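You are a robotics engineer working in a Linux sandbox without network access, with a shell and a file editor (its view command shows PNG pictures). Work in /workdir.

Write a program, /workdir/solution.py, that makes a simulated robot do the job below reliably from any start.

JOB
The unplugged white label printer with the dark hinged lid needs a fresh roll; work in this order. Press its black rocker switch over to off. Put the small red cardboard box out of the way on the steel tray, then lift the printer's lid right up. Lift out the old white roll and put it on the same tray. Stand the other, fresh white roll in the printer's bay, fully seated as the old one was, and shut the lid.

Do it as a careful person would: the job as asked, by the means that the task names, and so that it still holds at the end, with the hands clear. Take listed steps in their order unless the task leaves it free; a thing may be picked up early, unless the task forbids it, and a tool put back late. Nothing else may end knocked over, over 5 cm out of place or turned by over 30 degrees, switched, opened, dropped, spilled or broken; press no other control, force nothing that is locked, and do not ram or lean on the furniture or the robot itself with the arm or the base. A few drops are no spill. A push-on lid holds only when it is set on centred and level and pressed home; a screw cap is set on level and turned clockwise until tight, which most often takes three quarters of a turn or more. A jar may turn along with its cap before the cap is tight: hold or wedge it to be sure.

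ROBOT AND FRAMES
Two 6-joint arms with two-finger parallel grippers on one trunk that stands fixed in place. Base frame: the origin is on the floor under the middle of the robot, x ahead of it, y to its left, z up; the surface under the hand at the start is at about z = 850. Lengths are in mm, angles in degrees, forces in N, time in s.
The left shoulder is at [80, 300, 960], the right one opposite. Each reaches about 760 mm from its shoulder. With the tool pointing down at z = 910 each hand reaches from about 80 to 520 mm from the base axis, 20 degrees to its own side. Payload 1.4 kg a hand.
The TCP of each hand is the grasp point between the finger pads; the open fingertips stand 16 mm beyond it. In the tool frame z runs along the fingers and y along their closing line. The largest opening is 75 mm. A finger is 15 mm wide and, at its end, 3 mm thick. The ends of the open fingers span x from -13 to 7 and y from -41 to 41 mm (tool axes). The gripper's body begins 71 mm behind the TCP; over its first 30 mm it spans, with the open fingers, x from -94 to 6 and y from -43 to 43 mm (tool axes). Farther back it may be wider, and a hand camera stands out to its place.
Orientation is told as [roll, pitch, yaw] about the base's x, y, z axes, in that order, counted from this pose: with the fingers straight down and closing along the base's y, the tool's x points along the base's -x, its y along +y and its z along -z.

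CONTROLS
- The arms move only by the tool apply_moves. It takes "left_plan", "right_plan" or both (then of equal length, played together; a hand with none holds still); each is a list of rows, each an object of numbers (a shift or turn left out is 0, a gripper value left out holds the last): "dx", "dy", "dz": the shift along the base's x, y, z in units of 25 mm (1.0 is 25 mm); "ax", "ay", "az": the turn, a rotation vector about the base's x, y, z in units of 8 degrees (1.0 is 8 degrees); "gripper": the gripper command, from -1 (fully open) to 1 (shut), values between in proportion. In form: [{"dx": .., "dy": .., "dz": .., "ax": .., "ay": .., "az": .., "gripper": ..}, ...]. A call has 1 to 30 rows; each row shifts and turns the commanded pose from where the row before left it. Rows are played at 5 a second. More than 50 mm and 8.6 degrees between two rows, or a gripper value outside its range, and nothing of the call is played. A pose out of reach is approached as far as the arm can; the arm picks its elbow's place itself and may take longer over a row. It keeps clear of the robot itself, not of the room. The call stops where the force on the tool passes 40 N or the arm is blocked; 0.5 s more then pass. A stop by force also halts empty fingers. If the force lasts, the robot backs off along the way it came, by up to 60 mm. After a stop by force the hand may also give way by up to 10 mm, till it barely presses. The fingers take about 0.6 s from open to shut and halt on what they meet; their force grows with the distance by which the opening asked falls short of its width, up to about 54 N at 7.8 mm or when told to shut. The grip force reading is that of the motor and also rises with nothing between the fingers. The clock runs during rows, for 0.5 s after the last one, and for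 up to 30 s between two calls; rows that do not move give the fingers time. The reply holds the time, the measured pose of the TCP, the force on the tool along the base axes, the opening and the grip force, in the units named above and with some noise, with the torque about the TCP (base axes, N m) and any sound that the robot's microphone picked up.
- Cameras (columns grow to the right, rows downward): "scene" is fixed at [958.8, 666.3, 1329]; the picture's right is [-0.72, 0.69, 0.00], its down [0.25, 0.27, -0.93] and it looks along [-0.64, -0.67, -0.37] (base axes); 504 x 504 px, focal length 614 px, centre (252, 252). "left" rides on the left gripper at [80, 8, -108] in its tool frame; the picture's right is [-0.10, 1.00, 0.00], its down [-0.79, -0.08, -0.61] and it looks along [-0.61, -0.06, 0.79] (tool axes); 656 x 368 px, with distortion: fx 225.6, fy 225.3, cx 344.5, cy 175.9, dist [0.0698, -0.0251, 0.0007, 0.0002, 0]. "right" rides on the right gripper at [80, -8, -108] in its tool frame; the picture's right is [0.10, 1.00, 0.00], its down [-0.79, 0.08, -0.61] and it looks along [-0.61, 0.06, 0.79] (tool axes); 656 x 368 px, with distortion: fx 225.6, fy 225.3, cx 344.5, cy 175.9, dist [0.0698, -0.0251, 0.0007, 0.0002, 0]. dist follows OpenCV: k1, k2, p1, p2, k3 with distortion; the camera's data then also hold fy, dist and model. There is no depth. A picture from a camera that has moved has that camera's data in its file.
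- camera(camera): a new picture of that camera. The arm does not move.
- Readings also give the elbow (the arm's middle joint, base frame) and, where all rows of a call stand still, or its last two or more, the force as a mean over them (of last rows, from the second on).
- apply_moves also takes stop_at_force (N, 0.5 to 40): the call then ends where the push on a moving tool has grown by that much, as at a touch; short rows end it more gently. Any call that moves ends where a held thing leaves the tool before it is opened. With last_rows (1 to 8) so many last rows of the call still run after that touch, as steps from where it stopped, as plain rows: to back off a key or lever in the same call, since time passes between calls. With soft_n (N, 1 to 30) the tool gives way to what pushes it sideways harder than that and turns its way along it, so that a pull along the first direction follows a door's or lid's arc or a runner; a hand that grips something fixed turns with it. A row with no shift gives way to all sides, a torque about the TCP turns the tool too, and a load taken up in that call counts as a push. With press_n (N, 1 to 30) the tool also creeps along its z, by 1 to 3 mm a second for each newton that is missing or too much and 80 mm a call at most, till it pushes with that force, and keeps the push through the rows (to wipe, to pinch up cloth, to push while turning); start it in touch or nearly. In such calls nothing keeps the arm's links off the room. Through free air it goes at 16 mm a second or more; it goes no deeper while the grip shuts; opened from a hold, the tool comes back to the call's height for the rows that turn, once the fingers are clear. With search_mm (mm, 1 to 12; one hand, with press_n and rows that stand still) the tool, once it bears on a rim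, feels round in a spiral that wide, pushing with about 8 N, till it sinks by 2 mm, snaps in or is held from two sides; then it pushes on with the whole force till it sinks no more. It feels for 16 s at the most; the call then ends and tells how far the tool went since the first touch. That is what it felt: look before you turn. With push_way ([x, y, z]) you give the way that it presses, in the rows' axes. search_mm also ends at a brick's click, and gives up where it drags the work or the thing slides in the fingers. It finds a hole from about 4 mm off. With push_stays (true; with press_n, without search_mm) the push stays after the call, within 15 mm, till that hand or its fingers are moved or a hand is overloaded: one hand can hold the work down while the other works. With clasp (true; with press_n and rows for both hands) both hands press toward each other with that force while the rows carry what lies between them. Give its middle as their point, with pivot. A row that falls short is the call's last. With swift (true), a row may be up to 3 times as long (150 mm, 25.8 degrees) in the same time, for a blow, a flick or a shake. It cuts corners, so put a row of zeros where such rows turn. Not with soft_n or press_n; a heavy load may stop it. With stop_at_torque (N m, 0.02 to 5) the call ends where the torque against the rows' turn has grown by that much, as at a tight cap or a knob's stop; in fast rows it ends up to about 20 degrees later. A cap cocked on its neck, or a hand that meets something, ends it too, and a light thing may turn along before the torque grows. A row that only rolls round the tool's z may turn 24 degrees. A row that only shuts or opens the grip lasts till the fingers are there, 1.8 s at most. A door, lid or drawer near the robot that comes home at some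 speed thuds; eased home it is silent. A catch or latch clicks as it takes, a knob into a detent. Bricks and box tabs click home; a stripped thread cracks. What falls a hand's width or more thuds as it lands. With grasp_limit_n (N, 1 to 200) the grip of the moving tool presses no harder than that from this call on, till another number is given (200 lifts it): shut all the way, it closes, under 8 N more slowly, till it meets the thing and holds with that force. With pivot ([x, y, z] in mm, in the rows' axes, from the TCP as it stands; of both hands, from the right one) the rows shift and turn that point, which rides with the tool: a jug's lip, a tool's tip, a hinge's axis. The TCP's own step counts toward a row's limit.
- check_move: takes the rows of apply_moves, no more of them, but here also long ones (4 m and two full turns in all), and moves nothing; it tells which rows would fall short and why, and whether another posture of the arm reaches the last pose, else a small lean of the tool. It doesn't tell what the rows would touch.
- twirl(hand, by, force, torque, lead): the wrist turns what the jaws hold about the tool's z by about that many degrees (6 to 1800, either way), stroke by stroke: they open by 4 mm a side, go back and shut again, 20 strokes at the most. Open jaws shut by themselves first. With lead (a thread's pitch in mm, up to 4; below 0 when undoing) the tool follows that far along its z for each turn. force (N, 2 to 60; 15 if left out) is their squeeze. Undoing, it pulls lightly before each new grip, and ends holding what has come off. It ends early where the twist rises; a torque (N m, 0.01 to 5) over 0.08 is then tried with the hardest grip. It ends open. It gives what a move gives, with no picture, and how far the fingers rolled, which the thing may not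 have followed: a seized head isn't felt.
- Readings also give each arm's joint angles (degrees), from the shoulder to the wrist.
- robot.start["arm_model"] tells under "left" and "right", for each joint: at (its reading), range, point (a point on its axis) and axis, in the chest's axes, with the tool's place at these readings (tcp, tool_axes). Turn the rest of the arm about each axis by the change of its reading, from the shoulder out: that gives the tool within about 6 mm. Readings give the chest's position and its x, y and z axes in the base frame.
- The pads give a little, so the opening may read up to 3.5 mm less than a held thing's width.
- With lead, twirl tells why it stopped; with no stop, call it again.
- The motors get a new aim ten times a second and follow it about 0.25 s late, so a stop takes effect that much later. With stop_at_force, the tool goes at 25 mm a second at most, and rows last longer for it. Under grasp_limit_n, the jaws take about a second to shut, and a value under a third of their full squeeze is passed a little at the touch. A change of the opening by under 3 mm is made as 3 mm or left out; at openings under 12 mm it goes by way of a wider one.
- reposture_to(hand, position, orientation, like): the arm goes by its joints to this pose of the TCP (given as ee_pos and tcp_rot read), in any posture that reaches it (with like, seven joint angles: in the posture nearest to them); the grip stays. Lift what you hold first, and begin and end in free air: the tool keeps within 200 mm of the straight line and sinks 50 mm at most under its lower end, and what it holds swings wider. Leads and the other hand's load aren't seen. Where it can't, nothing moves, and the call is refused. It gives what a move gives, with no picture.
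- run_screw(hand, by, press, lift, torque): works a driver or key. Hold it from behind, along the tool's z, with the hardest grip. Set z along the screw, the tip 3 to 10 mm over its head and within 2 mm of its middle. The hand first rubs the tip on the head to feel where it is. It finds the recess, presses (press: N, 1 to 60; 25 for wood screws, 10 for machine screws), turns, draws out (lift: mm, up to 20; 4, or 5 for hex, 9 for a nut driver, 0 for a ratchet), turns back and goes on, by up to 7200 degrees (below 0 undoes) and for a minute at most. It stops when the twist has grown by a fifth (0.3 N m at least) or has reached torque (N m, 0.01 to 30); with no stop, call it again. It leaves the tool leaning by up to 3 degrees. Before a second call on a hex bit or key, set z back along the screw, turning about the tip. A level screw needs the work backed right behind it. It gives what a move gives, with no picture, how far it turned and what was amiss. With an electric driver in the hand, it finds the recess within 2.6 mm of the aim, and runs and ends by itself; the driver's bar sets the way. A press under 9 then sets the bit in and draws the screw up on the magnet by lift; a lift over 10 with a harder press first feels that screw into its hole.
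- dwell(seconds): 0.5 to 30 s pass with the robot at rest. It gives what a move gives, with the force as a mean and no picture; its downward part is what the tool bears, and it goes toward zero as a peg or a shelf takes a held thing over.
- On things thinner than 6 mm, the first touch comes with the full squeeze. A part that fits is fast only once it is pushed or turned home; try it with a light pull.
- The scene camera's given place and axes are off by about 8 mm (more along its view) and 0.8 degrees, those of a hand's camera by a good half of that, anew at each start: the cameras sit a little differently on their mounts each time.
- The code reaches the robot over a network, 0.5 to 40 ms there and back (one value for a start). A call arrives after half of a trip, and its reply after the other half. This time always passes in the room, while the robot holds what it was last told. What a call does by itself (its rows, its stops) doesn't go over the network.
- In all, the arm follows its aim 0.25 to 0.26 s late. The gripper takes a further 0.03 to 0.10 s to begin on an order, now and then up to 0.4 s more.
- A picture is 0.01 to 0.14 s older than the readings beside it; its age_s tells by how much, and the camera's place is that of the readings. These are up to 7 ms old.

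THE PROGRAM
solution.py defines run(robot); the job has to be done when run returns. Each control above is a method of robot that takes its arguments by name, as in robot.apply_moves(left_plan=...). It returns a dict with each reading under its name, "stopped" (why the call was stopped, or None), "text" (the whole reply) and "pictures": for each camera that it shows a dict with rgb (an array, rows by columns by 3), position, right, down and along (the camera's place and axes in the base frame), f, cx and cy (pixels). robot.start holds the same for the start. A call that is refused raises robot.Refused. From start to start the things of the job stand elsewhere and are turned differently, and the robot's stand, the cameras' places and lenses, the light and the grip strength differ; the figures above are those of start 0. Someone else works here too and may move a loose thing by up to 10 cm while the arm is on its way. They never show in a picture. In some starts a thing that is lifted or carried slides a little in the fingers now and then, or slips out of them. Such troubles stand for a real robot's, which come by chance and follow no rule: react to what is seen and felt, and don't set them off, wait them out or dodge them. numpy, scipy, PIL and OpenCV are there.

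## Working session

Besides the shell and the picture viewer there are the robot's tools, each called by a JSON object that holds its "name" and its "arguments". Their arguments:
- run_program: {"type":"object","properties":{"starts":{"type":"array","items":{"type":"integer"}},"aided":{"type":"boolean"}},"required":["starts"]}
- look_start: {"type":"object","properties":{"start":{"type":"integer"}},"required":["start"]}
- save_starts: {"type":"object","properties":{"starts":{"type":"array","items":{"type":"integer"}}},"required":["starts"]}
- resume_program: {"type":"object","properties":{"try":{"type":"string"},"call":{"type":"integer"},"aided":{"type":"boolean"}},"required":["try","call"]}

Start 0 reads:
time: 0.0
left_ee_pos: [306.1, 302.6, 884.5]
left_tcp_rot: [0.4, -0.1, 0.1]
left_contact_force: [0.2, -0.2, 0.9]
left_ft_torque: [-0.01, 0.0, -0.01]
left_gripper_width: 75.1
left_finger_force: 0.0
left_joint angles: [-0.3, 7.9, 0.0, 118.3, 53.6, 90.4, -0.2]
left_elbow: [116.2, 299.9, 1220.9]
right_ee_pos: [398.2, -301.5, 883.9]
right_tcp_rot: [0.2, -0.2, -0.1]
right_contact_force: [-0.4, -0.2, 0.0]
right_ft_torque: [-0.03, 0.0, 0.01]
right_gripper_width: 75.1
right_finger_force: 0.0
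right_joint angles: [-0.3, 26.8, 0.0, 93.4, 59.6, 89.8, -0.2]
right_elbow: [199.2, -300.9, 1195.8]
chest position: [-0.1, 0.0, 960.1]
chest axes: [[1.0, 0.0, 0.0], [0.0, 1.0, 0.0], [0.0, 0.0, 1.0]]
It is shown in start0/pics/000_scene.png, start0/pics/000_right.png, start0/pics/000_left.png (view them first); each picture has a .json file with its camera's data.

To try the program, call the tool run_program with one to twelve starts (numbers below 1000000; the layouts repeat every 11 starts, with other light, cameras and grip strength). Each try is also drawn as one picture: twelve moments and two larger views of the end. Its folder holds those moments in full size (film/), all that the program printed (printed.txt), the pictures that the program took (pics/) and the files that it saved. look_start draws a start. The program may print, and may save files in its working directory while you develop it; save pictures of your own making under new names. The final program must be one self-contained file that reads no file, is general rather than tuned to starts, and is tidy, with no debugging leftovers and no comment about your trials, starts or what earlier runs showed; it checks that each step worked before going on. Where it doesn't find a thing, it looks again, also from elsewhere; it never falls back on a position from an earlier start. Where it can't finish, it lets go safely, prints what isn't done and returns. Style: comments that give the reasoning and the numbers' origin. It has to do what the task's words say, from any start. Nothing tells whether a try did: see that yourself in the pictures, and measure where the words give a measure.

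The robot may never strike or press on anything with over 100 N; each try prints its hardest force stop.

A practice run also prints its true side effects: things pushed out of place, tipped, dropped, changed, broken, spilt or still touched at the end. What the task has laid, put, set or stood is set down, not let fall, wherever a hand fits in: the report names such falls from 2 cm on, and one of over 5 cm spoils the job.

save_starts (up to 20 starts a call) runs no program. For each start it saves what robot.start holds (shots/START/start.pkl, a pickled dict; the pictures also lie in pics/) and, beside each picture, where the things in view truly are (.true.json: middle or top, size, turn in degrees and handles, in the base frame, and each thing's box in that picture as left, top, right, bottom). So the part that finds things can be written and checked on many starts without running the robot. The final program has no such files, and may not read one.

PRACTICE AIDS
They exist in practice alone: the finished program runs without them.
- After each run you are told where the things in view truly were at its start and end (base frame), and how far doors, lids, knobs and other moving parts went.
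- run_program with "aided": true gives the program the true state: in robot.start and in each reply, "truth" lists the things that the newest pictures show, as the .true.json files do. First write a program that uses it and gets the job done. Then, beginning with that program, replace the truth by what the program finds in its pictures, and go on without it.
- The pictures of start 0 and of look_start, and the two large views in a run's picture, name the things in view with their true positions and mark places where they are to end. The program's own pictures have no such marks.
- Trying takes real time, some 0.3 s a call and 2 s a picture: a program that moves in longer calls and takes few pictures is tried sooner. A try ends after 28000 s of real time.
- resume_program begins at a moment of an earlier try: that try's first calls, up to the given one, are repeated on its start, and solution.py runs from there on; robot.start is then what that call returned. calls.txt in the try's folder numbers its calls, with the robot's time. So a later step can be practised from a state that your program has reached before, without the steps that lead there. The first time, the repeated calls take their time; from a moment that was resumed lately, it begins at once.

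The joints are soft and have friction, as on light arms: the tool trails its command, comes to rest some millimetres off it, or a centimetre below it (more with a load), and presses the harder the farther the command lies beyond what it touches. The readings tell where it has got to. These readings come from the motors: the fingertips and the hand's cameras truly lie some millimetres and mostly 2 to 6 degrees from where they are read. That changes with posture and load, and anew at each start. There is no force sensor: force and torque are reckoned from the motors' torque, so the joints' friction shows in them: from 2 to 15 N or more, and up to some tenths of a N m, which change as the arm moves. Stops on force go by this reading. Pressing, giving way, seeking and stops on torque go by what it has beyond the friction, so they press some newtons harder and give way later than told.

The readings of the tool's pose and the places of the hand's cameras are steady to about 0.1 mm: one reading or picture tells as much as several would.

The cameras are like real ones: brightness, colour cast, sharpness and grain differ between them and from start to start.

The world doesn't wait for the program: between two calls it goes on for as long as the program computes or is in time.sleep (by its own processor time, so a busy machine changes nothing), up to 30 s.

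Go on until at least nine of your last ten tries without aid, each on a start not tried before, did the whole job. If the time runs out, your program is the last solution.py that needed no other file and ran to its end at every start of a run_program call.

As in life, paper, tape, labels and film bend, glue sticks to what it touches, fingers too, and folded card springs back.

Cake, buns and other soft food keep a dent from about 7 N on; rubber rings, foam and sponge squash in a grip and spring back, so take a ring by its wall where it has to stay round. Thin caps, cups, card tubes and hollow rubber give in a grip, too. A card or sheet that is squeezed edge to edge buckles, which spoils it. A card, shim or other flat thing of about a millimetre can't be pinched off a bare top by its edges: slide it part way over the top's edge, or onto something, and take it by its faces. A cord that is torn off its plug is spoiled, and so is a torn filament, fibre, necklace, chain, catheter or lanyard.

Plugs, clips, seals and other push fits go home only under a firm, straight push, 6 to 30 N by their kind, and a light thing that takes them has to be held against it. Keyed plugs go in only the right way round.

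```bash
cd /workdir; ls -laR . | head -50; cat start0/pics/*.json; nproc; free -g; python3 -V; pip list 2>/dev/null
```

```text
.:
total 16
drwxr-xr-x  4 agent agent 4096 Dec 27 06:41 .
drwxr-xr-x 22 root  root  4096 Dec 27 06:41 ..
drwxr-xr-x  2 agent agent 4096 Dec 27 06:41 pics
drwxr-xr-x  3 agent agent 4096 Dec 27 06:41 start0

./pics:
total 8
drwxr-xr-x 2 agent agent 4096 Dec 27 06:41 .
drwxr-xr-x 4 agent agent 4096 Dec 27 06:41 ..

./start0:
total 12
drwxr-xr-x 3 agent agent 4096 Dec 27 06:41 .
drwxr-xr-x 4 agent agent 4096 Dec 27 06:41 ..
drwxr-xr-x 2 agent agent 4096 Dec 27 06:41 pics

./start0/pics:
total 1012
drwxr-xr-x 2 agent agent   4096 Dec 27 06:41 .
drwxr-xr-x 3 agent agent   4096 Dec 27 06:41 ..
-rw-r--r-- 1 agent agent    273 Jan  1  1970 000_left.json
-rw-r--r-- 1 agent agent 286431 Jan  1  1970 000_left.png
-rw-r--r-- 1 agent agent    272 Jan  1  1970 000_right.json
-rw-r--r-- 1 agent agent 340937 Jan  1  1970 000_right.png
-rw-r--r-- 1 agent agent    196 Jan  1  1970 000_scene.json
-rw-r--r-- 1 agent agent 384568 Jan  1  1970 000_scene.png
{"position": [225.6, 309.9, 993.0], "right": [0.0966, 0.9953, 0.0062], "down": [0.7853, -0.0801, 0.614], "along": [0.6115, -0.0545, -0.7893], "f": 225.6, "cx": 344.5, "cy": 175.9, "fy": 225.3, "dist": [0.0698, -0.0251, 0.0007, 0.0002, 0], "model": "radial", "age_s": 0.021}{"position": [318.4, -308.9, 991.3], "right": [-0.0956, 0.9954, 0.0036], "down": [0.7843, 0.073, 0.6161], "along": [0.613, 0.0618, -0.7877], "f": 225.6, "cx": 344.5, "cy": 175.9, "fy": 225.3, "dist": [0.0698, -0.0251, 0.0007, 0.0002, 0], "model": "radial", "age_s": 0.042}{"position": [958.8, 666.3, 1329.0], "right": [-0.7224, 0.6915, 0.0], "down": [0.2547, 0.2662, -0.9297], "along": [-0.6428, -0.6716, -0.3684], "f": 613.7, "cx": 252.0, "cy": 252.0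, "age_s": 0.031}2
               total        used        free      shared  buff/cache   available
Mem:               3           0           3           0           0           3
Swap:              0           0           0
Python 3.13.15
```

View /workdir/start0/pics/000_scene.png

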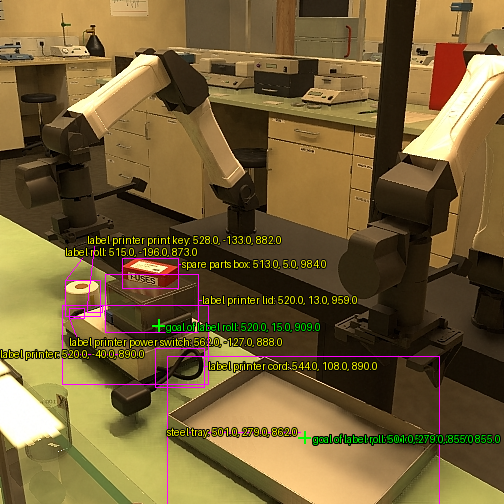

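View /workdir/start0/pics/000_right.png

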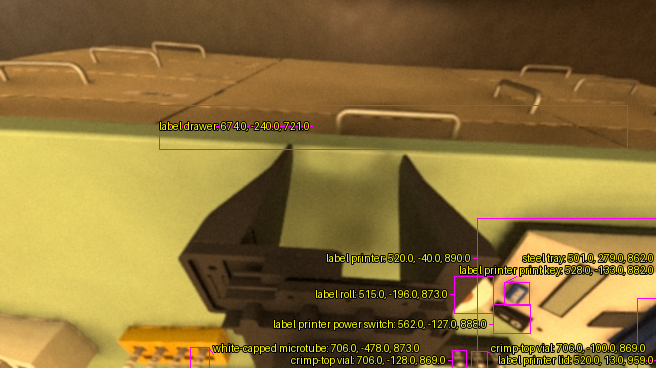

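View /workdir/start0/pics/000_left.png

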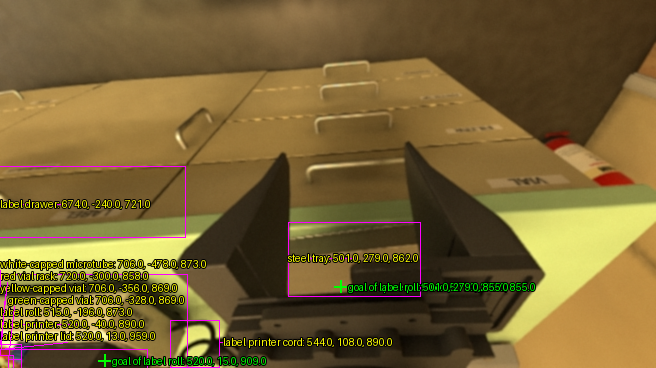

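{"name": "save_starts", "arguments": {"starts": [0,1,2,3,4,5,6,7,8,9,10]}}

```text
shots/0: start.pkl, pics/000_scene.true.json, pics/000_right.true.json, pics/000_left.true.json
shots/1: start.pkl, pics/000_scene.true.json, pics/000_right.true.json, pics/000_left.true.json
shots/2: start.pkl, pics/000_scene.true.json, pics/000_right.true.json, pics/000_left.true.json
shots/3: start.pkl, pics/000_scene.true.json, pics/000_right.true.json, pics/000_left.true.json
shots/4: start.pkl, pics/000_scene.true.json, pics/000_right.true.json, pics/000_left.true.json
shots/5: start.pkl, pics/000_scene.true.json, pics/000_right.true.json, pics/000_left.true.json
shots/6: start.pkl, pics/000_scene.true.json, pics/000_right.true.json, pics/000_left.true.json
shots/7: start.pkl, pics/000_scene.true.json, pics/000_right.true.json, pics/000_left.true.json
shots/8: start.pkl, pics/000_scene.true.json, pics/000_right.true.json, pics/000_left.true.json
shots/9: start.pkl, pics/000_scene.true.json, pics/000_right.true.json, pics/000_left.true.json
shots/10: start.pkl, pics/000_scene.true.json, pics/000_right.true.json, pics/000_left.true.json
```

```bash
cd /workdir; ls -R shots/0; cat shots/0/pics/000_scene.true.json; echo; python3 -c "
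import pickle
s=pickle.load(open('shots/0/start.pkl','rb'))
for k,v in s.items():
    if k=='pictures':
        for c,p in v.items(): print(c,{a:(b if a!='rgb' else b.shape) for a,b in p.items()})
    else: print(k,':',v)
"; python3 -c "
import numpy, scipy, cv2, PIL
print(numpy.__version__, scipy.__version__, cv2.__version__, PIL.__version__)
try:
    import matplotlib; print(matplotlib.__version__)
except Exception as e: print(e)
"
```

```text
shots/0:
pics
start.pkl

shots/0/pics:
000_left.json
000_left.png
000_left.true.json
000_right.json
000_right.png
000_right.true.json
000_scene.json
000_scene.png
000_scene.true.json
{"time_s": 0.0, "things": [{"name": "label printer power switch", "centre": [562.0, -127.0, 888.0], "handles": [[562.0, -136.0, 884.0]], "moves": "turns", "axis": [1.0, 0.0, 0.0], "pivot": [562.0, -126.0, 887.0], "now": 7.0, "shut_open": [-7.0, 7.0], "box": [69, 308, 84, 318]}, {"name": "spare parts box", "centre": [513.0, 5.0, 984.0], "size": [70.0, 35.0, 18.0], "yaw": 111.0, "tilt": 0, "foot_top_z": [975.0, 993.0], "box": [122, 258, 178, 288]}, {"name": "steel tray", "centre": [501.0, 279.0, 862.0], "size": [180.0, 260.0, 25.0], "yaw": -175.0, "tilt": 0, "foot_top_z": [850.0, 875.0], "box": [167, 356, 439, 504]}, {"name": "label printer lid", "centre": [520.0, 13.0, 959.0], "handles": [[520.0, -38.0, 950.0]], "moves": "turns", "axis": [-1.0, 0.0, 0.0], "pivot": [520.0, 63.0, 932.0], "now": -0.0, "shut_open": [0.0, 100.0], "box": [105, 274, 198, 332]}, {"name": "label roll", "centre": [515.0, -196.0, 873.0], "size": [54.0, 54.0, 46.0], "yaw": -174.0, "tilt": 0, "foot_top_z": [850.0, 896.0], "box": [65, 280, 100, 316]}, {"name": "label roll bay", "top": [520.0, 15.0, 909.0], "size": [68.0, 68.0], "yaw": 0.0}, {"name": "label printer print key", "centre":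 [528.0, -133.0, 882.0], "handles": [[528.0, -134.0, 884.0]], "moves": "slides", "axis": [0.0, 0.54, -0.84], "now": -0.0, "shut_open": [0.0, 3.0], "box": [87, 305, 102, 312]}, {"name": "label printer", "centre": [520.0, -40.0, 890.0], "size": [120.0, 210.0, 80.0], "yaw": 0.0, "tilt": 0, "foot_top_z": [850.0, 930.0], "box": [62, 305, 208, 384]}, {"name": "label printer cord", "centre": [544.0, 108.0, 890.0], "corners": [[590.0, 109.0, 883.0], [530.0, 135.0, 902.0], [529.0, 109.0, 911.0], [550.0, 66.0, 874.0]], "top_z": 916.0, "box": [155, 348, 204, 387]}, {"name": "green-capped vial", "centre": [706.0, -328.0, 869.0], "size": [12.0, 12.0, 33.0], "yaw": -99.0, "tilt": 0, "foot_top_z": [853.0, 886.0]}, {"name": "yellow-capped vial", "centre": [706.0, -356.0, 869.0], "size": [12.0, 12.0, 33.0], "yaw": -86.0, "tilt": 0, "foot_top_z": [853.0, 886.0]}, {"name": "red vial rack", "centre": [720.0, -300.0, 858.0], "size": [152.0, 68.0, 16.0], "yaw": -90.0, "tilt": 0, "foot_top_z": [850.0, 866.0]}, {"name": "label drawer", "centre": [674.0, -240.0, 721.0], "handles": [[402.0, -240.0, 748.0]], "moves": "slides", "axis": [-1.0, 0.0, 0.0], "now": 0.0, "shut_open": [0.0, 458.0]}, {"name": "crimp-top vial", "centre": [706.0, -128.0, 869.0], "size": [12.0, 12.0, 33.0], "yaw": -90.0, "tilt": 0, "foot_top_z": [853.0, 886.0]}, {"name": "white-capped microtube", "centre": [706.0, -478.0, 873.0], "size": [12.0, 12.0, 40.0], "yaw": -103.0, "tilt": 0, "foot_top_z": [853.0, 893.0]}, {"name": "crimp-top vial", "centre": [706.0, -100.0, 869.0], "size": [12.0, 12.0, 33.0], "yaw": -90.0, "tilt": 0, "foot_top_z": [853.0, 886.0]}]}
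stopped : None
text : time: 0.0
left_ee_pos: [306.1, 302.6, 884.5]
left_tcp_rot: [0.4, -0.1, 0.1]
left_contact_force: [0.2, -0.2, 0.9]
left_ft_torque: [-0.01, 0.0, -0.01]
left_gripper_width: 75.1
left_finger_force: 0.0
left_joint angles: [-0.3, 7.9, 0.0, 118.3, 53.6, 90.4, -0.2]
left_elbow: [116.2, 299.9, 1220.9]
right_ee_pos: [398.2, -301.5, 883.9]
right_tcp_rot: [0.2, -0.2, -0.1]
right_contact_force: [-0.4, -0.2, 0.0]
right_ft_torque: [-0.03, 0.0, 0.01]
right_gripper_width: 75.1
right_finger_force: 0.0
right_joint angles: [-0.3, 26.8, 0.0, 93.4, 59.6, 89.8, -0.2]
right_elbow: [199.2, -300.9, 1195.8]
chest position: [-0.1, 0.0, 960.1]
chest axes: [[1.0, 0.0, 0.0], [0.0, 1.0, 0.0], [0.0, 0.0, 1.0]]
time : 0.0
left_ee_pos : [306.1, 302.6, 884.5]
left_tcp_rot : [0.4, -0.1, 0.1]
left_contact_force : [0.2, -0.2, 0.9]
left_ft_torque : [-0.01, 0.0, -0.01]
left_gripper_width : 75.1
left_finger_force : 0.0
left_joint angles : [-0.3, 7.9, 0.0, 118.3, 53.6, 90.4, -0.2]
left_elbow : [116.2, 299.9, 1220.9]
right_ee_pos : [398.2, -301.5, 883.9]
right_tcp_rot : [0.2, -0.2, -0.1]
right_contact_force : [-0.4, -0.2, 0.0]
right_ft_torque : [-0.03, 0.0, 0.01]
right_gripper_width : 75.1
right_finger_force : 0.0
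right_joint angles : [-0.3, 26.8, 0.0, 93.4, 59.6, 89.8, -0.2]
right_elbow : [199.2, -300.9, 1195.8]
chest position : [-0.1, 0.0, 960.1]
chest axes : [[1.0, 0.0, 0.0], [0.0, 1.0, 0.0], [0.0, 0.0, 1.0]]
scene {'position': array([ 958.8,  666.3, 1329. ]), 'right': array([-0.7224,  0.6915,  0.    ]), 'down': array([ 0.2547,  0.2662, -0.9297]), 'along': array([-0.6428, -0.6716, -0.3684]), 'f': 613.7, 'cx': 252.0, 'cy': 252.0, 'age_s': 0.031, 'rgb': (504, 504, 3)}
right {'position': array([ 318.4, -308.9,  991.3]), 'right': array([-0.0956,  0.9954,  0.0036]), 'down': array([0.7843, 0.073 , 0.6161]), 'along': array([ 0.613 ,  0.0618, -0.7877]), 'f': 225.6, 'cx': 344.5, 'cy': 175.9, 'fy': 225.3, 'dist': array([ 0.0698, -0.0251,  0.0007,  0.0002,  0.    ]), 'model': 'radial', 'age_s': 0.042, 'rgb': (368, 656, 3)}
left {'position': array([225.6, 309.9, 993. ]), 'right': array([0.0966, 0.9953, 0.0062]), 'down': array([ 0.7853, -0.0801,  0.614 ]), 'along': array([ 0.6115, -0.0545, -0.7893]), 'f': 225.6, 'cx': 344.5, 'cy': 175.9, 'fy': 225.3, 'dist': array([ 0.0698, -0.0251,  0.0007,  0.0002,  0.    ]), 'model': 'radial', 'age_s': 0.021, 'rgb': (368, 656, 3)}
arm_model : {'left': {'at': [-0.31, 7.94, 0.0, 118.33, 53.58, 90.37, -0.24], 'range': [[-148.0, 173.0], [-88.0, 118.0], [0.0, 0.0], [2.0, 175.0], [-88.0, 88.0], [2.0, 178.0], [-118.0, 118.0]], 'point': [[60.0, 300.0, -40.9], [80.0, 300.1, 0.0], [80.0, 300.1, 0.0], [116.5, 300.3, 261.5], [349.5, 301.5, 164.9], [389.2, 301.8, 91.0], [349.8, 301.8, 55.6]], 'axis': [[0.0, 0.0, -1.0], [-0.0053, 1.0, 0.0], [0.0, 0.0, 0.0], [-0.0053, 1.0, 0.0], [-0.0053, 1.0, 0.0], [1.0, 0.0053, 0.0025], [-0.0025, -0.0064, 1.0]], 'slides': [False, False, False, False, False, False, False], 'tcp': [306.1, 302.6, -75.5], 'tool_axes': [[-1.0, -0.0012, -0.0025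], [-0.0012, 1.0, 0.0064], [0.0025, 0.0064, -1.0]]}, 'right': {'at': [-0.32, 26.8, 0.0, 93.4, 59.58, 89.75, -0.22], 'range': [[-148.0, 173.0], [-88.0, 118.0], [0.0, 0.0], [2.0, 175.0], [-88.0, 88.0], [2.0, 178.0], [-118.0, 118.0]], 'point': [[60.0, -300.0, -40.9], [80.0, -300.1, 0.0], [80.0, -300.1, 0.0], [199.0, -300.8, 235.6], [441.0, -302.1, 164.3], [480.8, -302.4, 90.4], [441.4, -302.0, 55.0]], 'axis': [[0.0, 0.0, 1.0], [0.0056, 1.0, 0.0], [0.0, 0.0, 0.0], [0.0056, 1.0, 0.0], [0.0056, 1.0, 0.0], [-1.0, 0.0056, -0.004], [0.004, 0.0043, -1.0]], 'slides': [False, False, False, False, False, False, False], 'tcp': [397.9, -301.3, -76.2], 'tool_axes': [[-1.0, 0.0017, -0.004], [0.0017, 1.0, 0.0043], [0.004, 0.0043, -1.0]]}}
2.3.5 1.16.1 4.12.0 12.3.0
No module named 'matplotlib'
```

```bash
cd /workdir; python3 -c "
import json,pickle
for i in range(11):
    print('=== ',i)
    seen={}
    for c in ['scene','left','right']:
        for t in json.load(open(f'shots/{i}/pics/000_{c}.true.json'))['things']:
            seen.setdefault((t['name'],str(t.get('centre',t.get('top')))),t)
    s=pickle.load(open(f'shots/{i}/start.pkl','rb'))
    print(s['left_ee_pos'],s['right_ee_pos'],s['chest position'],s['pictures']['scene']['position'],s['pictures']['scene']['along'],s['pictures']['scene']['f'])
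    for k,t in sorted(seen.items()):
        t={a:b for a,b in t.items() if a not in('box','name','tilt','moves')}
        if 'vial' in k[0] or 'tube' in k[0]: print('     ',k[0],t['centre']); continue
        print('  ',k[0],t)
"
python3 -c "
from PIL import Image
W=Image.new('RGB',(504*4,504*3))
for i in range(11):
    W.paste(Image.open(f'/workdir/shots/{i}/pics/000_scene.png'),(504*(i%4),504*(i//4)))
W.save('/workdir/pics/all_scene.png')
"
```

```text
===  0
[306.1, 302.6, 884.5] [398.2, -301.5, 883.9] [-0.1, 0.0, 960.1] [ 958.8  666.3 1329. ] [-0.6428 -0.6716 -0.3684] 613.7
      crimp-top vial [706.0, -100.0, 869.0]
      crimp-top vial [706.0, -128.0, 869.0]
      green-capped vial [706.0, -328.0, 869.0]
   label drawer {'centre': [674.0, -240.0, 721.0], 'handles': [[402.0, -240.0, 748.0]], 'axis': [-1.0, 0.0, 0.0], 'now': 0.0, 'shut_open': [0.0, 458.0]}
   label printer {'centre': [520.0, -40.0, 890.0], 'size': [120.0, 210.0, 80.0], 'yaw': 0.0, 'foot_top_z': [850.0, 930.0]}
   label printer cord {'centre': [544.0, 108.0, 890.0], 'corners': [[590.0, 109.0, 883.0], [530.0, 135.0, 902.0], [529.0, 109.0, 911.0], [550.0, 66.0, 874.0]], 'top_z': 916.0}
   label printer lid {'centre': [520.0, 13.0, 959.0], 'handles': [[520.0, -38.0, 950.0]], 'axis': [-1.0, 0.0, 0.0], 'pivot': [520.0, 63.0, 932.0], 'now': -0.0, 'shut_open': [0.0, 100.0]}
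   label printer power switch {'centre': [562.0, -127.0, 888.0], 'handles': [[562.0, -136.0, 884.0]], 'axis': [1.0, 0.0, 0.0], 'pivot': [562.0, -126.0, 887.0], 'now': 7.0, 'shut_open': [-7.0, 7.0]}
   label printer print key {'centre': [528.0, -133.0, 882.0], 'handles': [[528.0, -134.0, 884.0]], 'axis': [0.0, 0.54, -0.84], 'now': -0.0, 'shut_open': [0.0, 3.0]}
   label roll {'centre': [515.0, -196.0, 873.0], 'size': [54.0, 54.0, 46.0], 'yaw': -174.0, 'foot_top_z': [850.0, 896.0]}
   label roll bay {'top': [520.0, 15.0, 909.0], 'size': [68.0, 68.0], 'yaw': 0.0}
      red vial rack [720.0, -300.0, 858.0]
   spare parts box {'centre': [513.0, 5.0, 984.0], 'size': [70.0, 35.0, 18.0], 'yaw': 111.0, 'foot_top_z': [975.0, 993.0]}
   steel tray {'centre': [501.0, 279.0, 862.0], 'size': [180.0, 260.0, 25.0], 'yaw': -175.0, 'foot_top_z': [850.0, 875.0]}
      white-capped microtube [706.0, -478.0, 873.0]
      yellow-capped vial [706.0, -356.0, 869.0]
===  1
[303.8, 301.0, 888.1] [396.9, -296.9, 884.2] [-0.0, 0.1, 960.1] [ 801.1 -732.5 1302.8] [-0.4249  0.8189 -0.3858] 561.4
      crimp-top vial [656.0, -178.0, 869.0]
      green-capped vial [656.0, -294.0, 869.0]
      green-capped vial [656.0, -322.0, 869.0]
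      green-capped vial [656.0, -350.0, 869.0]
   label drawer {'centre': [624.0, -290.0, 721.0], 'handles': [[352.0, -290.0, 748.0]], 'axis': [-1.0, 0.0, 0.0], 'now': 0.0, 'shut_open': [0.0, 458.0]}
   label printer {'centre': [470.0, -90.0, 890.0], 'size': [120.0, 210.0, 80.0], 'yaw': 0.0, 'foot_top_z': [850.0, 930.0]}
   label printer lid {'centre': [470.0, -37.0, 959.0], 'handles': [[470.0, -88.0, 950.0]], 'axis': [-1.0, 0.0, 0.0], 'pivot': [470.0, 13.0, 932.0], 'now': -0.0, 'shut_open': [0.0, 100.0]}
   label printer power switch {'centre': [512.0, -177.0, 888.0], 'handles': [[512.0, -186.0, 884.0]], 'axis': [1.0, 0.0, 0.0], 'pivot': [512.0, -176.0, 887.0], 'now': 7.0, 'shut_open': [-7.0, 7.0]}
   label printer print key {'centre': [478.0, -183.0, 882.0], 'handles': [[478.0, -184.0, 884.0]], 'axis': [0.0, 0.54, -0.84], 'now': -0.0, 'shut_open': [0.0, 3.0]}
   label roll {'centre': [582.0, -305.0, 873.0], 'size': [54.0, 54.0, 46.0], 'yaw': -97.0, 'foot_top_z': [850.0, 896.0]}
   label roll bay {'top': [470.0, -35.0, 909.0], 'size': [68.0, 68.0], 'yaw': 0.0}
      red vial rack [670.0, -350.0, 858.0]
   spare parts box {'centre': [469.0, -27.0, 984.0], 'size': [70.0, 35.0, 18.0], 'yaw': 59.0, 'foot_top_z': [975.0, 993.0]}
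   steel tray {'centre': [476.0, 253.0, 862.0], 'size': [180.0, 260.0, 25.0], 'yaw': -15.0, 'foot_top_z': [850.0, 875.0]}
      yellow-capped vial [684.0, -294.0, 869.0]
      yellow-capped vial [684.0, -322.0, 869.0]
===  2
[394.1, 301.3, 889.9] [396.6, -302.8, 884.1] [0.0, -0.1, 959.9] [ 792.8 -702.3 1390.8] [-0.4245  0.7502 -0.507 ] 566.7
      crimp-top vial [706.0, -200.0, 869.0]
      crimp-top vial [706.0, -228.0, 869.0]
   label drawer {'centre': [674.0, -340.0, 721.0], 'handles': [[402.0, -340.0, 748.0]], 'axis': [-1.0, 0.0, 0.0], 'now': 0.0, 'shut_open': [0.0, 458.0]}
   label printer {'centre': [520.0, -140.0, 890.0], 'size': [120.0, 210.0, 80.0], 'yaw': 0.0, 'foot_top_z': [850.0, 930.0]}
   label printer cord {'centre': [544.0, 8.0, 890.0], 'corners': [[590.0, 9.0, 883.0], [530.0, 34.0, 903.0], [528.0, 13.0, 915.0], [550.0, -34.0, 874.0]], 'top_z': 917.0}
   label printer lid {'centre': [520.0, -87.0, 959.0], 'handles': [[520.0, -138.0, 950.0]], 'axis': [-1.0, 0.0, 0.0], 'pivot': [520.0, -37.0, 932.0], 'now': -0.0, 'shut_open': [0.0, 100.0]}
   label printer power switch {'centre': [562.0, -227.0, 888.0], 'handles': [[562.0, -236.0, 884.0]], 'axis': [1.0, 0.0, 0.0], 'pivot': [562.0, -226.0, 887.0], 'now': 7.0, 'shut_open': [-7.0, 7.0]}
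   label printer print key {'centre': [528.0, -233.0, 882.0], 'handles': [[528.0, -234.0, 884.0]], 'axis': [0.0, 0.54, -0.84], 'now': -0.0, 'shut_open': [0.0, 3.0]}
   label roll {'centre': [593.0, -299.0, 873.0], 'size': [54.0, 54.0, 46.0], 'yaw': 176.0, 'foot_top_z': [850.0, 896.0]}
   label roll bay {'top': [520.0, -85.0, 909.0], 'size': [68.0, 68.0], 'yaw': 0.0}
   spare parts box {'centre': [504.0, -96.0, 984.0], 'size': [70.0, 35.0, 18.0], 'yaw': 23.0, 'foot_top_z': [975.0, 993.0]}
   steel tray {'centre': [468.0, 160.0, 862.0], 'size': [180.0, 260.0, 25.0], 'yaw': 179.0, 'foot_top_z': [850.0, 875.0]}
   tablet {'centre': [698.0, 266.0, 857.0], 'size': [13.0, 13.0, 6.0], 'yaw': -46.0, 'foot_top_z': [854.0, 859.0]}
   tablet {'centre': [698.0, 292.0, 857.0], 'size': [13.0, 13.0, 6.0], 'yaw': 53.0, 'foot_top_z': [854.0, 859.0]}
   tablet {'centre': [712.0, 279.0, 857.0], 'size': [13.0, 13.0, 6.0], 'yaw': 36.0, 'foot_top_z': [854.0, 859.0]}
   tablet dish {'centre': [705.0, 280.0, 857.0], 'size': [70.0, 70.0, 14.0], 'yaw': -90.0, 'foot_top_z': [850.0, 864.0]}
===  3
[398.0, 302.8, 885.9] [398.8, -302.9, 884.4] [0.1, -0.1, 960.0] [ 725.6 -715.8 1362.7] [-0.3123  0.8273 -0.467 ] 560.7
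      crimp-top vial [706.0, -178.0, 869.0]
      green-capped vial [706.0, -294.0, 869.0]
   label drawer {'centre': [674.0, -290.0, 721.0], 'handles': [[402.0, -290.0, 748.0]], 'axis': [-1.0, 0.0, 0.0], 'now': 0.0, 'shut_open': [0.0, 458.0]}
   label printer {'centre': [520.0, -90.0, 890.0], 'size': [120.0, 210.0, 80.0], 'yaw': 0.0, 'foot_top_z': [850.0, 930.0]}
   label printer cord {'centre': [544.0, 59.0, 888.0], 'corners': [[590.0, 59.0, 883.0], [531.0, 87.0, 898.0], [528.0, 67.0, 913.0], [550.0, 16.0, 874.0]], 'top_z': 913.0}
   label printer lid {'centre': [520.0, -37.0, 959.0], 'handles': [[520.0, -88.0, 950.0]], 'axis': [-1.0, 0.0, 0.0], 'pivot': [520.0, 13.0, 932.0], 'now': -0.0, 'shut_open': [0.0, 100.0]}
   label printer plug {'centre': [620.0, 60.0, 872.0], 'size': [36.0, 40.0, 45.0], 'yaw': -89.0, 'foot_top_z': [850.0, 895.0]}
   label printer power switch {'centre': [562.0, -177.0, 888.0], 'handles': [[562.0, -186.0, 884.0]], 'axis': [1.0, 0.0, 0.0], 'pivot': [562.0, -176.0, 887.0], 'now': 7.0, 'shut_open': [-7.0, 7.0]}
   label printer print key {'centre': [528.0, -183.0, 882.0], 'handles': [[528.0, -184.0, 884.0]], 'axis': [0.0, 0.54, -0.84], 'now': -0.0, 'shut_open': [0.0, 3.0]}
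   label roll {'centre': [557.0, -283.0, 873.0], 'size': [54.0, 54.0, 46.0], 'yaw': -164.0, 'foot_top_z': [850.0, 896.0]}
   label roll bay {'top': [520.0, -35.0, 909.0], 'size': [68.0, 68.0], 'yaw': 0.0}
      red vial rack [720.0, -350.0, 858.0]
   spare parts box {'centre': [530.0, -28.0, 984.0], 'size': [70.0, 35.0, 18.0], 'yaw': -41.0, 'foot_top_z': [975.0, 993.0]}
   steel tray {'centre': [509.0, 250.0, 862.0], 'size': [180.0, 260.0, 25.0], 'yaw': 153.0, 'foot_top_z': [850.0, 875.0]}
   tablet dish {'centre': [705.0, 330.0, 857.0], 'size': [70.0, 70.0, 14.0], 'yaw': -90.0, 'foot_top_z': [850.0, 864.0]}
      vial drawer [674.0, 270.0, 721.0]
===  4
[397.7, 300.3, 885.1] [397.5, -300.3, 884.4] [-0.1, 0.2, 959.8] [ 873.5 -749.8 1213.7] [-0.4979  0.8271 -0.2608] 586.5
      crimp-top vial [706.0, -200.0, 869.0]
      crimp-top vial [706.0, -228.0, 869.0]
      green-capped vial [706.0, -344.0, 869.0]
   label drawer {'centre': [674.0, -340.0, 721.0], 'handles': [[402.0, -340.0, 748.0]], 'axis': [-1.0, 0.0, 0.0], 'now': 0.0, 'shut_open': [0.0, 458.0]}
   label printer {'centre': [520.0, -140.0, 890.0], 'size': [120.0, 210.0, 80.0], 'yaw': 0.0, 'foot_top_z': [850.0, 930.0]}
   label printer lid {'centre': [520.0, -87.0, 959.0], 'handles': [[520.0, -138.0, 950.0]], 'axis': [-1.0, 0.0, 0.0], 'pivot': [520.0, -37.0, 932.0], 'now': -0.0, 'shut_open': [0.0, 100.0]}
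   label printer power switch {'centre': [562.0, -227.0, 888.0], 'handles': [[562.0, -236.0, 884.0]], 'axis': [1.0, 0.0, 0.0], 'pivot': [562.0, -226.0, 887.0], 'now': 7.0, 'shut_open': [-7.0, 7.0]}
   label printer print key {'centre': [528.0, -233.0, 882.0], 'handles': [[528.0, -234.0, 884.0]], 'axis': [0.0, 0.54, -0.84], 'now': -0.0, 'shut_open': [0.0, 3.0]}
   label roll {'centre': [577.0, -334.0, 873.0], 'size': [54.0, 54.0, 46.0], 'yaw': 75.0, 'foot_top_z': [850.0, 896.0]}
   label roll bay {'top': [520.0, -85.0, 909.0], 'size': [68.0, 68.0], 'yaw': 0.0}
   spare parts box {'centre': [543.0, -100.0, 984.0], 'size': [70.0, 35.0, 18.0], 'yaw': -106.0, 'foot_top_z': [975.0, 993.0]}
   steel tray {'centre': [520.0, 180.0, 862.0], 'size': [180.0, 260.0, 25.0], 'yaw': 0.0, 'foot_top_z': [850.0, 875.0]}
   tablet {'centre': [698.0, 266.0, 857.0], 'size': [13.0, 13.0, 6.0], 'yaw': -46.0, 'foot_top_z': [854.0, 859.0]}
   tablet {'centre': [698.0, 292.0, 857.0], 'size': [13.0, 13.0, 6.0], 'yaw': 53.0, 'foot_top_z': [854.0, 859.0]}
   tablet {'centre': [712.0, 279.0, 857.0], 'size': [13.0, 13.0, 6.0], 'yaw': 36.0, 'foot_top_z': [854.0, 859.0]}
   tablet dish {'centre': [705.0, 280.0, 857.0], 'size': [70.0, 70.0, 14.0], 'yaw': -90.0, 'foot_top_z': [850.0, 864.0]}
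===  5
[305.9, 302.4, 885.5] [397.9, -302.3, 884.9] [-0.1, 0.1, 960.2] [ 716.9 -799.2 1307. ] [-0.2958  0.8733 -0.3872] 573.1
      crimp-top vial [706.0, -172.0, 869.0]
      crimp-top vial [706.0, -200.0, 869.0]
      crimp-top vial [706.0, -228.0, 869.0]
      green-capped vial [706.0, -344.0, 869.0]
      green-capped vial [706.0, -372.0, 869.0]
   label drawer {'centre': [674.0, -340.0, 721.0], 'handles': [[402.0, -340.0, 748.0]], 'axis': [-1.0, 0.0, 0.0], 'now': 0.0, 'shut_open': [0.0, 458.0]}
   label printer {'centre': [520.0, -140.0, 890.0], 'size': [120.0, 210.0, 80.0], 'yaw': 0.0, 'foot_top_z': [850.0, 930.0]}
   label printer lid {'centre': [520.0, -87.0, 959.0], 'handles': [[520.0, -138.0, 950.0]], 'axis': [-1.0, 0.0, 0.0], 'pivot': [520.0, -37.0, 932.0], 'now': -0.0, 'shut_open': [0.0, 100.0]}
   label printer power switch {'centre': [562.0, -227.0, 888.0], 'handles': [[562.0, -236.0, 884.0]], 'axis': [1.0, 0.0, 0.0], 'pivot': [562.0, -226.0, 887.0], 'now': 7.0, 'shut_open': [-7.0, 7.0]}
   label printer print key {'centre': [528.0, -233.0, 882.0], 'handles': [[528.0, -234.0, 884.0]], 'axis': [0.0, 0.54, -0.84], 'now': -0.0, 'shut_open': [0.0, 3.0]}
   label roll {'centre': [567.0, -328.0, 873.0], 'size': [54.0, 54.0, 46.0], 'yaw': -156.0, 'foot_top_z': [850.0, 896.0]}
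   label roll bay {'top': [520.0, -85.0, 909.0], 'size': [68.0, 68.0], 'yaw': 0.0}
      red vial rack [720.0, -400.0, 858.0]
   spare parts box {'centre': [520.0, -73.0, 984.0], 'size': [70.0, 35.0, 18.0], 'yaw': 33.0, 'foot_top_z': [975.0, 993.0]}
   steel tray {'centre': [502.0, 179.0, 862.0], 'size': [180.0, 260.0, 25.0], 'yaw': 95.0, 'foot_top_z': [850.0, 875.0]}
      yellow-capped vial [734.0, -344.0, 869.0]
===  6
[398.9, 299.7, 883.9] [396.0, -297.7, 884.0] [0.1, 0.1, 960.0] [ 876.7 -667.  1343.2] [-0.4276  0.79   -0.4394] 569.0
      green-capped vial [756.0, -294.0, 869.0]
   label printer {'centre': [570.0, -90.0, 890.0], 'size': [120.0, 210.0, 80.0], 'yaw': 0.0, 'foot_top_z': [850.0, 930.0]}
   label printer cord {'centre': [594.0, 58.0, 890.0], 'corners': [[640.0, 59.0, 883.0], [580.0, 85.0, 902.0], [579.0, 59.0, 911.0], [600.0, 16.0, 874.0]], 'top_z': 916.0}
   label printer lid {'centre': [570.0, -37.0, 959.0], 'handles': [[570.0, -88.0, 950.0]], 'axis': [-1.0, 0.0, 0.0], 'pivot': [570.0, 13.0, 932.0], 'now': -0.0, 'shut_open': [0.0, 100.0]}
   label printer plug {'centre': [670.0, 60.0, 872.0], 'size': [36.0, 40.0, 45.0], 'yaw': -89.0, 'foot_top_z': [850.0, 895.0]}
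   label printer power switch {'centre': [612.0, -177.0, 888.0], 'handles': [[612.0, -186.0, 884.0]], 'axis': [1.0, 0.0, 0.0], 'pivot': [612.0, -176.0, 887.0], 'now': 7.0, 'shut_open': [-7.0, 7.0]}
   label printer print key {'centre': [578.0, -183.0, 882.0], 'handles': [[578.0, -184.0, 884.0]], 'axis': [0.0, 0.54, -0.84], 'now': -0.0, 'shut_open': [0.0, 3.0]}
   label roll {'centre': [586.0, -273.0, 873.0], 'size': [54.0, 54.0, 46.0], 'yaw': 126.0, 'foot_top_z': [850.0, 896.0]}
   label roll bay {'top': [570.0, -35.0, 909.0], 'size': [68.0, 68.0], 'yaw': 0.0}
   spare parts box {'centre': [582.0, -20.0, 984.0], 'size': [70.0, 35.0, 18.0], 'yaw': -46.0, 'foot_top_z': [975.0, 993.0]}
   steel tray {'centre': [555.0, 207.0, 862.0], 'size': [180.0, 260.0, 25.0], 'yaw': -92.0, 'foot_top_z': [850.0, 875.0]}
   tablet {'centre': [748.0, 316.0, 857.0], 'size': [13.0, 13.0, 6.0], 'yaw': -46.0, 'foot_top_z': [854.0, 859.0]}
   tablet {'centre': [748.0, 342.0, 857.0], 'size': [13.0, 13.0, 6.0], 'yaw': 53.0, 'foot_top_z': [854.0, 859.0]}
   tablet {'centre': [762.0, 329.0, 857.0], 'size': [13.0, 13.0, 6.0], 'yaw': 36.0, 'foot_top_z': [854.0, 859.0]}
   tablet dish {'centre': [755.0, 330.0, 857.0], 'size': [70.0, 70.0, 14.0], 'yaw': -90.0, 'foot_top_z': [850.0, 864.0]}
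      vial drawer [724.0, 270.0, 721.0]
===  7
[397.5, 299.5, 885.8] [396.8, -297.5, 884.4] [0.0, -0.0, 960.0] [ 628.7 -740.5 1352.4] [-0.2571  0.8574 -0.4458] 560.1
      green-capped vial [656.0, -244.0, 869.0]
      green-capped vial [656.0, -272.0, 869.0]
      green-capped vial [656.0, -300.0, 869.0]
      green-capped vial [656.0, -328.0, 869.0]
   label printer cord {'centre': [494.0, 108.0, 890.0], 'corners': [[540.0, 109.0, 883.0], [480.0, 135.0, 902.0], [479.0, 109.0, 911.0], [500.0, 66.0, 874.0]], 'top_z': 916.0}
   label printer lid {'centre': [470.0, 13.0, 959.0], 'handles': [[470.0, -38.0, 950.0]], 'axis': [-1.0, 0.0, 0.0], 'pivot': [470.0, 63.0, 932.0], 'now': -0.0, 'shut_open': [0.0, 100.0]}
   label printer plug {'centre': [570.0, 110.0, 872.0], 'size': [36.0, 40.0, 45.0], 'yaw': -89.0, 'foot_top_z': [850.0, 895.0]}
   label printer power switch {'centre': [512.0, -127.0, 888.0], 'handles': [[512.0, -136.0, 884.0]], 'axis': [1.0, 0.0, 0.0], 'pivot': [512.0, -126.0, 887.0], 'now': 7.0, 'shut_open': [-7.0, 7.0]}
   label printer print key {'centre': [478.0, -133.0, 882.0], 'handles': [[478.0, -134.0, 884.0]], 'axis': [0.0, 0.54, -0.84], 'now': -0.0, 'shut_open': [0.0, 3.0]}
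   label roll {'centre': [474.0, 23.0, 932.0], 'size': [54.0, 54.0, 46.0], 'yaw': 114.0, 'foot_top_z': [909.0, 955.0]}
   label roll {'centre': [538.0, -268.0, 873.0], 'size': [54.0, 54.0, 46.0], 'yaw': 122.0, 'foot_top_z': [850.0, 896.0]}
   label roll bay {'top': [470.0, 15.0, 909.0], 'size': [68.0, 68.0], 'yaw': 0.0}
      red vial rack [670.0, -300.0, 858.0]
   spare parts box {'centre': [485.0, 26.0, 984.0], 'size': [70.0, 35.0, 18.0], 'yaw': -107.0, 'foot_top_z': [975.0, 993.0]}
   steel tray {'centre': [453.0, 266.0, 862.0], 'size': [180.0, 260.0, 25.0], 'yaw': 89.0, 'foot_top_z': [850.0, 875.0]}
   tablet dish {'centre': [655.0, 380.0, 857.0], 'size': [70.0, 70.0, 14.0], 'yaw': -90.0, 'foot_top_z': [850.0, 864.0]}
===  8
[307.1, 300.3, 884.7] [396.7, -302.8, 884.3] [-0.1, -0.1, 960.1] [ 799.6 -654.8 1302.3] [-0.4499  0.8149 -0.3655] 604.4
      crimp-top vial [656.0, -128.0, 869.0]
      green-capped vial [656.0, -244.0, 869.0]
   label drawer {'centre': [624.0, -240.0, 721.0], 'handles': [[352.0, -240.0, 748.0]], 'axis': [-1.0, 0.0, 0.0], 'now': 0.0, 'shut_open': [0.0, 458.0]}
   label printer {'centre': [470.0, -40.0, 890.0], 'size': [120.0, 210.0, 80.0], 'yaw': 0.0, 'foot_top_z': [850.0, 930.0]}
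   label printer cord {'centre': [494.0, 108.0, 890.0], 'corners': [[540.0, 109.0, 883.0], [480.0, 135.0, 902.0], [479.0, 109.0, 911.0], [500.0, 66.0, 874.0]], 'top_z': 916.0}
   label printer lid {'centre': [470.0, 13.0, 959.0], 'handles': [[470.0, -38.0, 950.0]], 'axis': [-1.0, 0.0, 0.0], 'pivot': [470.0, 63.0, 932.0], 'now': -0.0, 'shut_open': [0.0, 100.0]}
   label printer plug {'centre': [570.0, 110.0, 872.0], 'size': [36.0, 40.0, 45.0], 'yaw': -89.0, 'foot_top_z': [850.0, 895.0]}
   label printer power switch {'centre': [512.0, -127.0, 888.0], 'handles': [[512.0, -136.0, 884.0]], 'axis': [1.0, 0.0, 0.0], 'pivot': [512.0, -126.0, 887.0], 'now': 7.0, 'shut_open': [-7.0, 7.0]}
   label printer print key {'centre': [478.0, -133.0, 882.0], 'handles': [[478.0, -134.0, 884.0]], 'axis': [0.0, 0.54, -0.84], 'now': -0.0, 'shut_open': [0.0, 3.0]}
   label roll {'centre': [555.0, -195.0, 873.0], 'size': [54.0, 54.0, 46.0], 'yaw': -86.0, 'foot_top_z': [850.0, 896.0]}
   label roll bay {'top': [470.0, 15.0, 909.0], 'size': [68.0, 68.0], 'yaw': 0.0}
      red vial rack [670.0, -300.0, 858.0]
   spare parts box {'centre': [454.0, 10.0, 984.0], 'size': [70.0, 35.0, 18.0], 'yaw': -114.0, 'foot_top_z': [975.0, 993.0]}
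   steel tray {'centre': [482.0, 298.0, 862.0], 'size': [180.0, 260.0, 25.0], 'yaw': -166.0, 'foot_top_z': [850.0, 875.0]}
      white-capped microtube [656.0, -478.0, 873.0]
      white-capped microtube [656.0, -506.0, 873.0]
===  9
[397.9, 301.0, 885.1] [397.5, -297.7, 884.2] [-0.1, 0.1, 960.1] [ 735.1 -799.4 1338.5] [-0.3348  0.8383 -0.4304] 553.9
      green-capped vial [706.0, -294.0, 869.0]
      green-capped vial [706.0, -322.0, 869.0]
      green-capped vial [706.0, -350.0, 869.0]
      green-capped vial [706.0, -378.0, 869.0]
   label drawer {'centre': [674.0, -290.0, 721.0], 'handles': [[402.0, -290.0, 748.0]], 'axis': [-1.0, 0.0, 0.0], 'now': 0.0, 'shut_open': [0.0, 458.0]}
   label printer {'centre': [520.0, -90.0, 890.0], 'size': [120.0, 210.0, 80.0], 'yaw': 0.0, 'foot_top_z': [850.0, 930.0]}
   label printer cord {'centre': [544.0, 59.0, 889.0], 'corners': [[590.0, 59.0, 883.0], [530.0, 86.0, 901.0], [529.0, 59.0, 911.0], [550.0, 16.0, 874.0]], 'top_z': 916.0}
   label printer lid {'centre': [520.0, -37.0, 959.0], 'handles': [[520.0, -88.0, 950.0]], 'axis': [-1.0, 0.0, 0.0], 'pivot': [520.0, 13.0, 932.0], 'now': -0.0, 'shut_open': [0.0, 100.0]}
   label printer power switch {'centre': [562.0, -177.0, 888.0], 'handles': [[562.0, -186.0, 884.0]], 'axis': [1.0, 0.0, 0.0], 'pivot': [562.0, -176.0, 887.0], 'now': 7.0, 'shut_open': [-7.0, 7.0]}
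   label printer print key {'centre': [528.0, -183.0, 882.0], 'handles': [[528.0, -184.0, 884.0]], 'axis': [0.0, 0.54, -0.84], 'now': -0.0, 'shut_open': [0.0, 3.0]}
   label roll {'centre': [615.0, -343.0, 873.0], 'size': [54.0, 54.0, 46.0], 'yaw': 175.0, 'foot_top_z': [850.0, 896.0]}
   label roll bay {'top': [520.0, -35.0, 909.0], 'size': [68.0, 68.0], 'yaw': 0.0}
   spare parts box {'centre': [542.0, -30.0, 984.0], 'size': [70.0, 35.0, 18.0], 'yaw': -71.0, 'foot_top_z': [975.0, 993.0]}
   steel tray {'centre': [520.0, 230.0, 862.0], 'size': [180.0, 260.0, 25.0], 'yaw': 0.0, 'foot_top_z': [850.0, 875.0]}
   tablet dish {'centre': [705.0, 330.0, 857.0], 'size': [70.0, 70.0, 14.0], 'yaw': -90.0, 'foot_top_z': [850.0, 864.0]}
      vial drawer [674.0, 270.0, 721.0]
===  10
[305.8, 301.8, 885.1] [396.7, -301.3, 884.6] [0.1, -0.2, 960.1] [ 884.7 -624.2 1357. ] [-0.5549  0.7086 -0.4358] 604.0
      crimp-top vial [706.0, -128.0, 869.0]
      green-capped vial [706.0, -328.0, 869.0]
   label drawer {'centre': [674.0, -240.0, 721.0], 'handles': [[402.0, -240.0, 748.0]], 'axis': [-1.0, 0.0, 0.0], 'now': 0.0, 'shut_open': [0.0, 458.0]}
   label printer {'centre': [520.0, -40.0, 890.0], 'size': [120.0, 210.0, 80.0], 'yaw': 0.0, 'foot_top_z': [850.0, 930.0]}
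   label printer cord {'centre': [544.0, 108.0, 890.0], 'corners': [[590.0, 109.0, 883.0], [530.0, 135.0, 902.0], [529.0, 109.0, 911.0], [550.0, 66.0, 874.0]], 'top_z': 916.0}
   label printer lid {'centre': [520.0, 13.0, 959.0], 'handles': [[520.0, -38.0, 950.0]], 'axis': [-1.0, 0.0, 0.0], 'pivot': [520.0, 63.0, 932.0], 'now': -0.0, 'shut_open': [0.0, 100.0]}
   label printer power switch {'centre': [562.0, -127.0, 888.0], 'handles': [[562.0, -136.0, 884.0]], 'axis': [1.0, 0.0, 0.0], 'pivot': [562.0, -126.0, 887.0], 'now': 7.0, 'shut_open': [-7.0, 7.0]}
   label printer print key {'centre': [528.0, -133.0, 882.0], 'handles': [[528.0, -134.0, 884.0]], 'axis': [0.0, 0.54, -0.84], 'now': -0.0, 'shut_open': [0.0, 3.0]}
   label roll {'centre': [513.0, 19.0, 932.0], 'size': [54.0, 54.0, 46.0], 'yaw': 139.0, 'foot_top_z': [909.0, 955.0]}
   label roll {'centre': [637.0, -174.0, 873.0], 'size': [54.0, 54.0, 46.0], 'yaw': 178.0, 'foot_top_z': [850.0, 896.0]}
   label roll bay {'top': [520.0, 15.0, 909.0], 'size': [68.0, 68.0], 'yaw': 0.0}
      red vial rack [720.0, -300.0, 858.0]
   spare parts box {'centre': [530.0, 16.0, 984.0], 'size': [70.0, 35.0, 18.0], 'yaw': 82.0, 'foot_top_z': [975.0, 993.0]}
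   steel tray {'centre': [482.0, 305.0, 862.0], 'size': [180.0, 260.0, 25.0], 'yaw': 1.0, 'foot_top_z': [850.0, 875.0]}
      white-capped microtube [706.0, -478.0, 873.0]
      yellow-capped vial [706.0, -356.0, 869.0]
```

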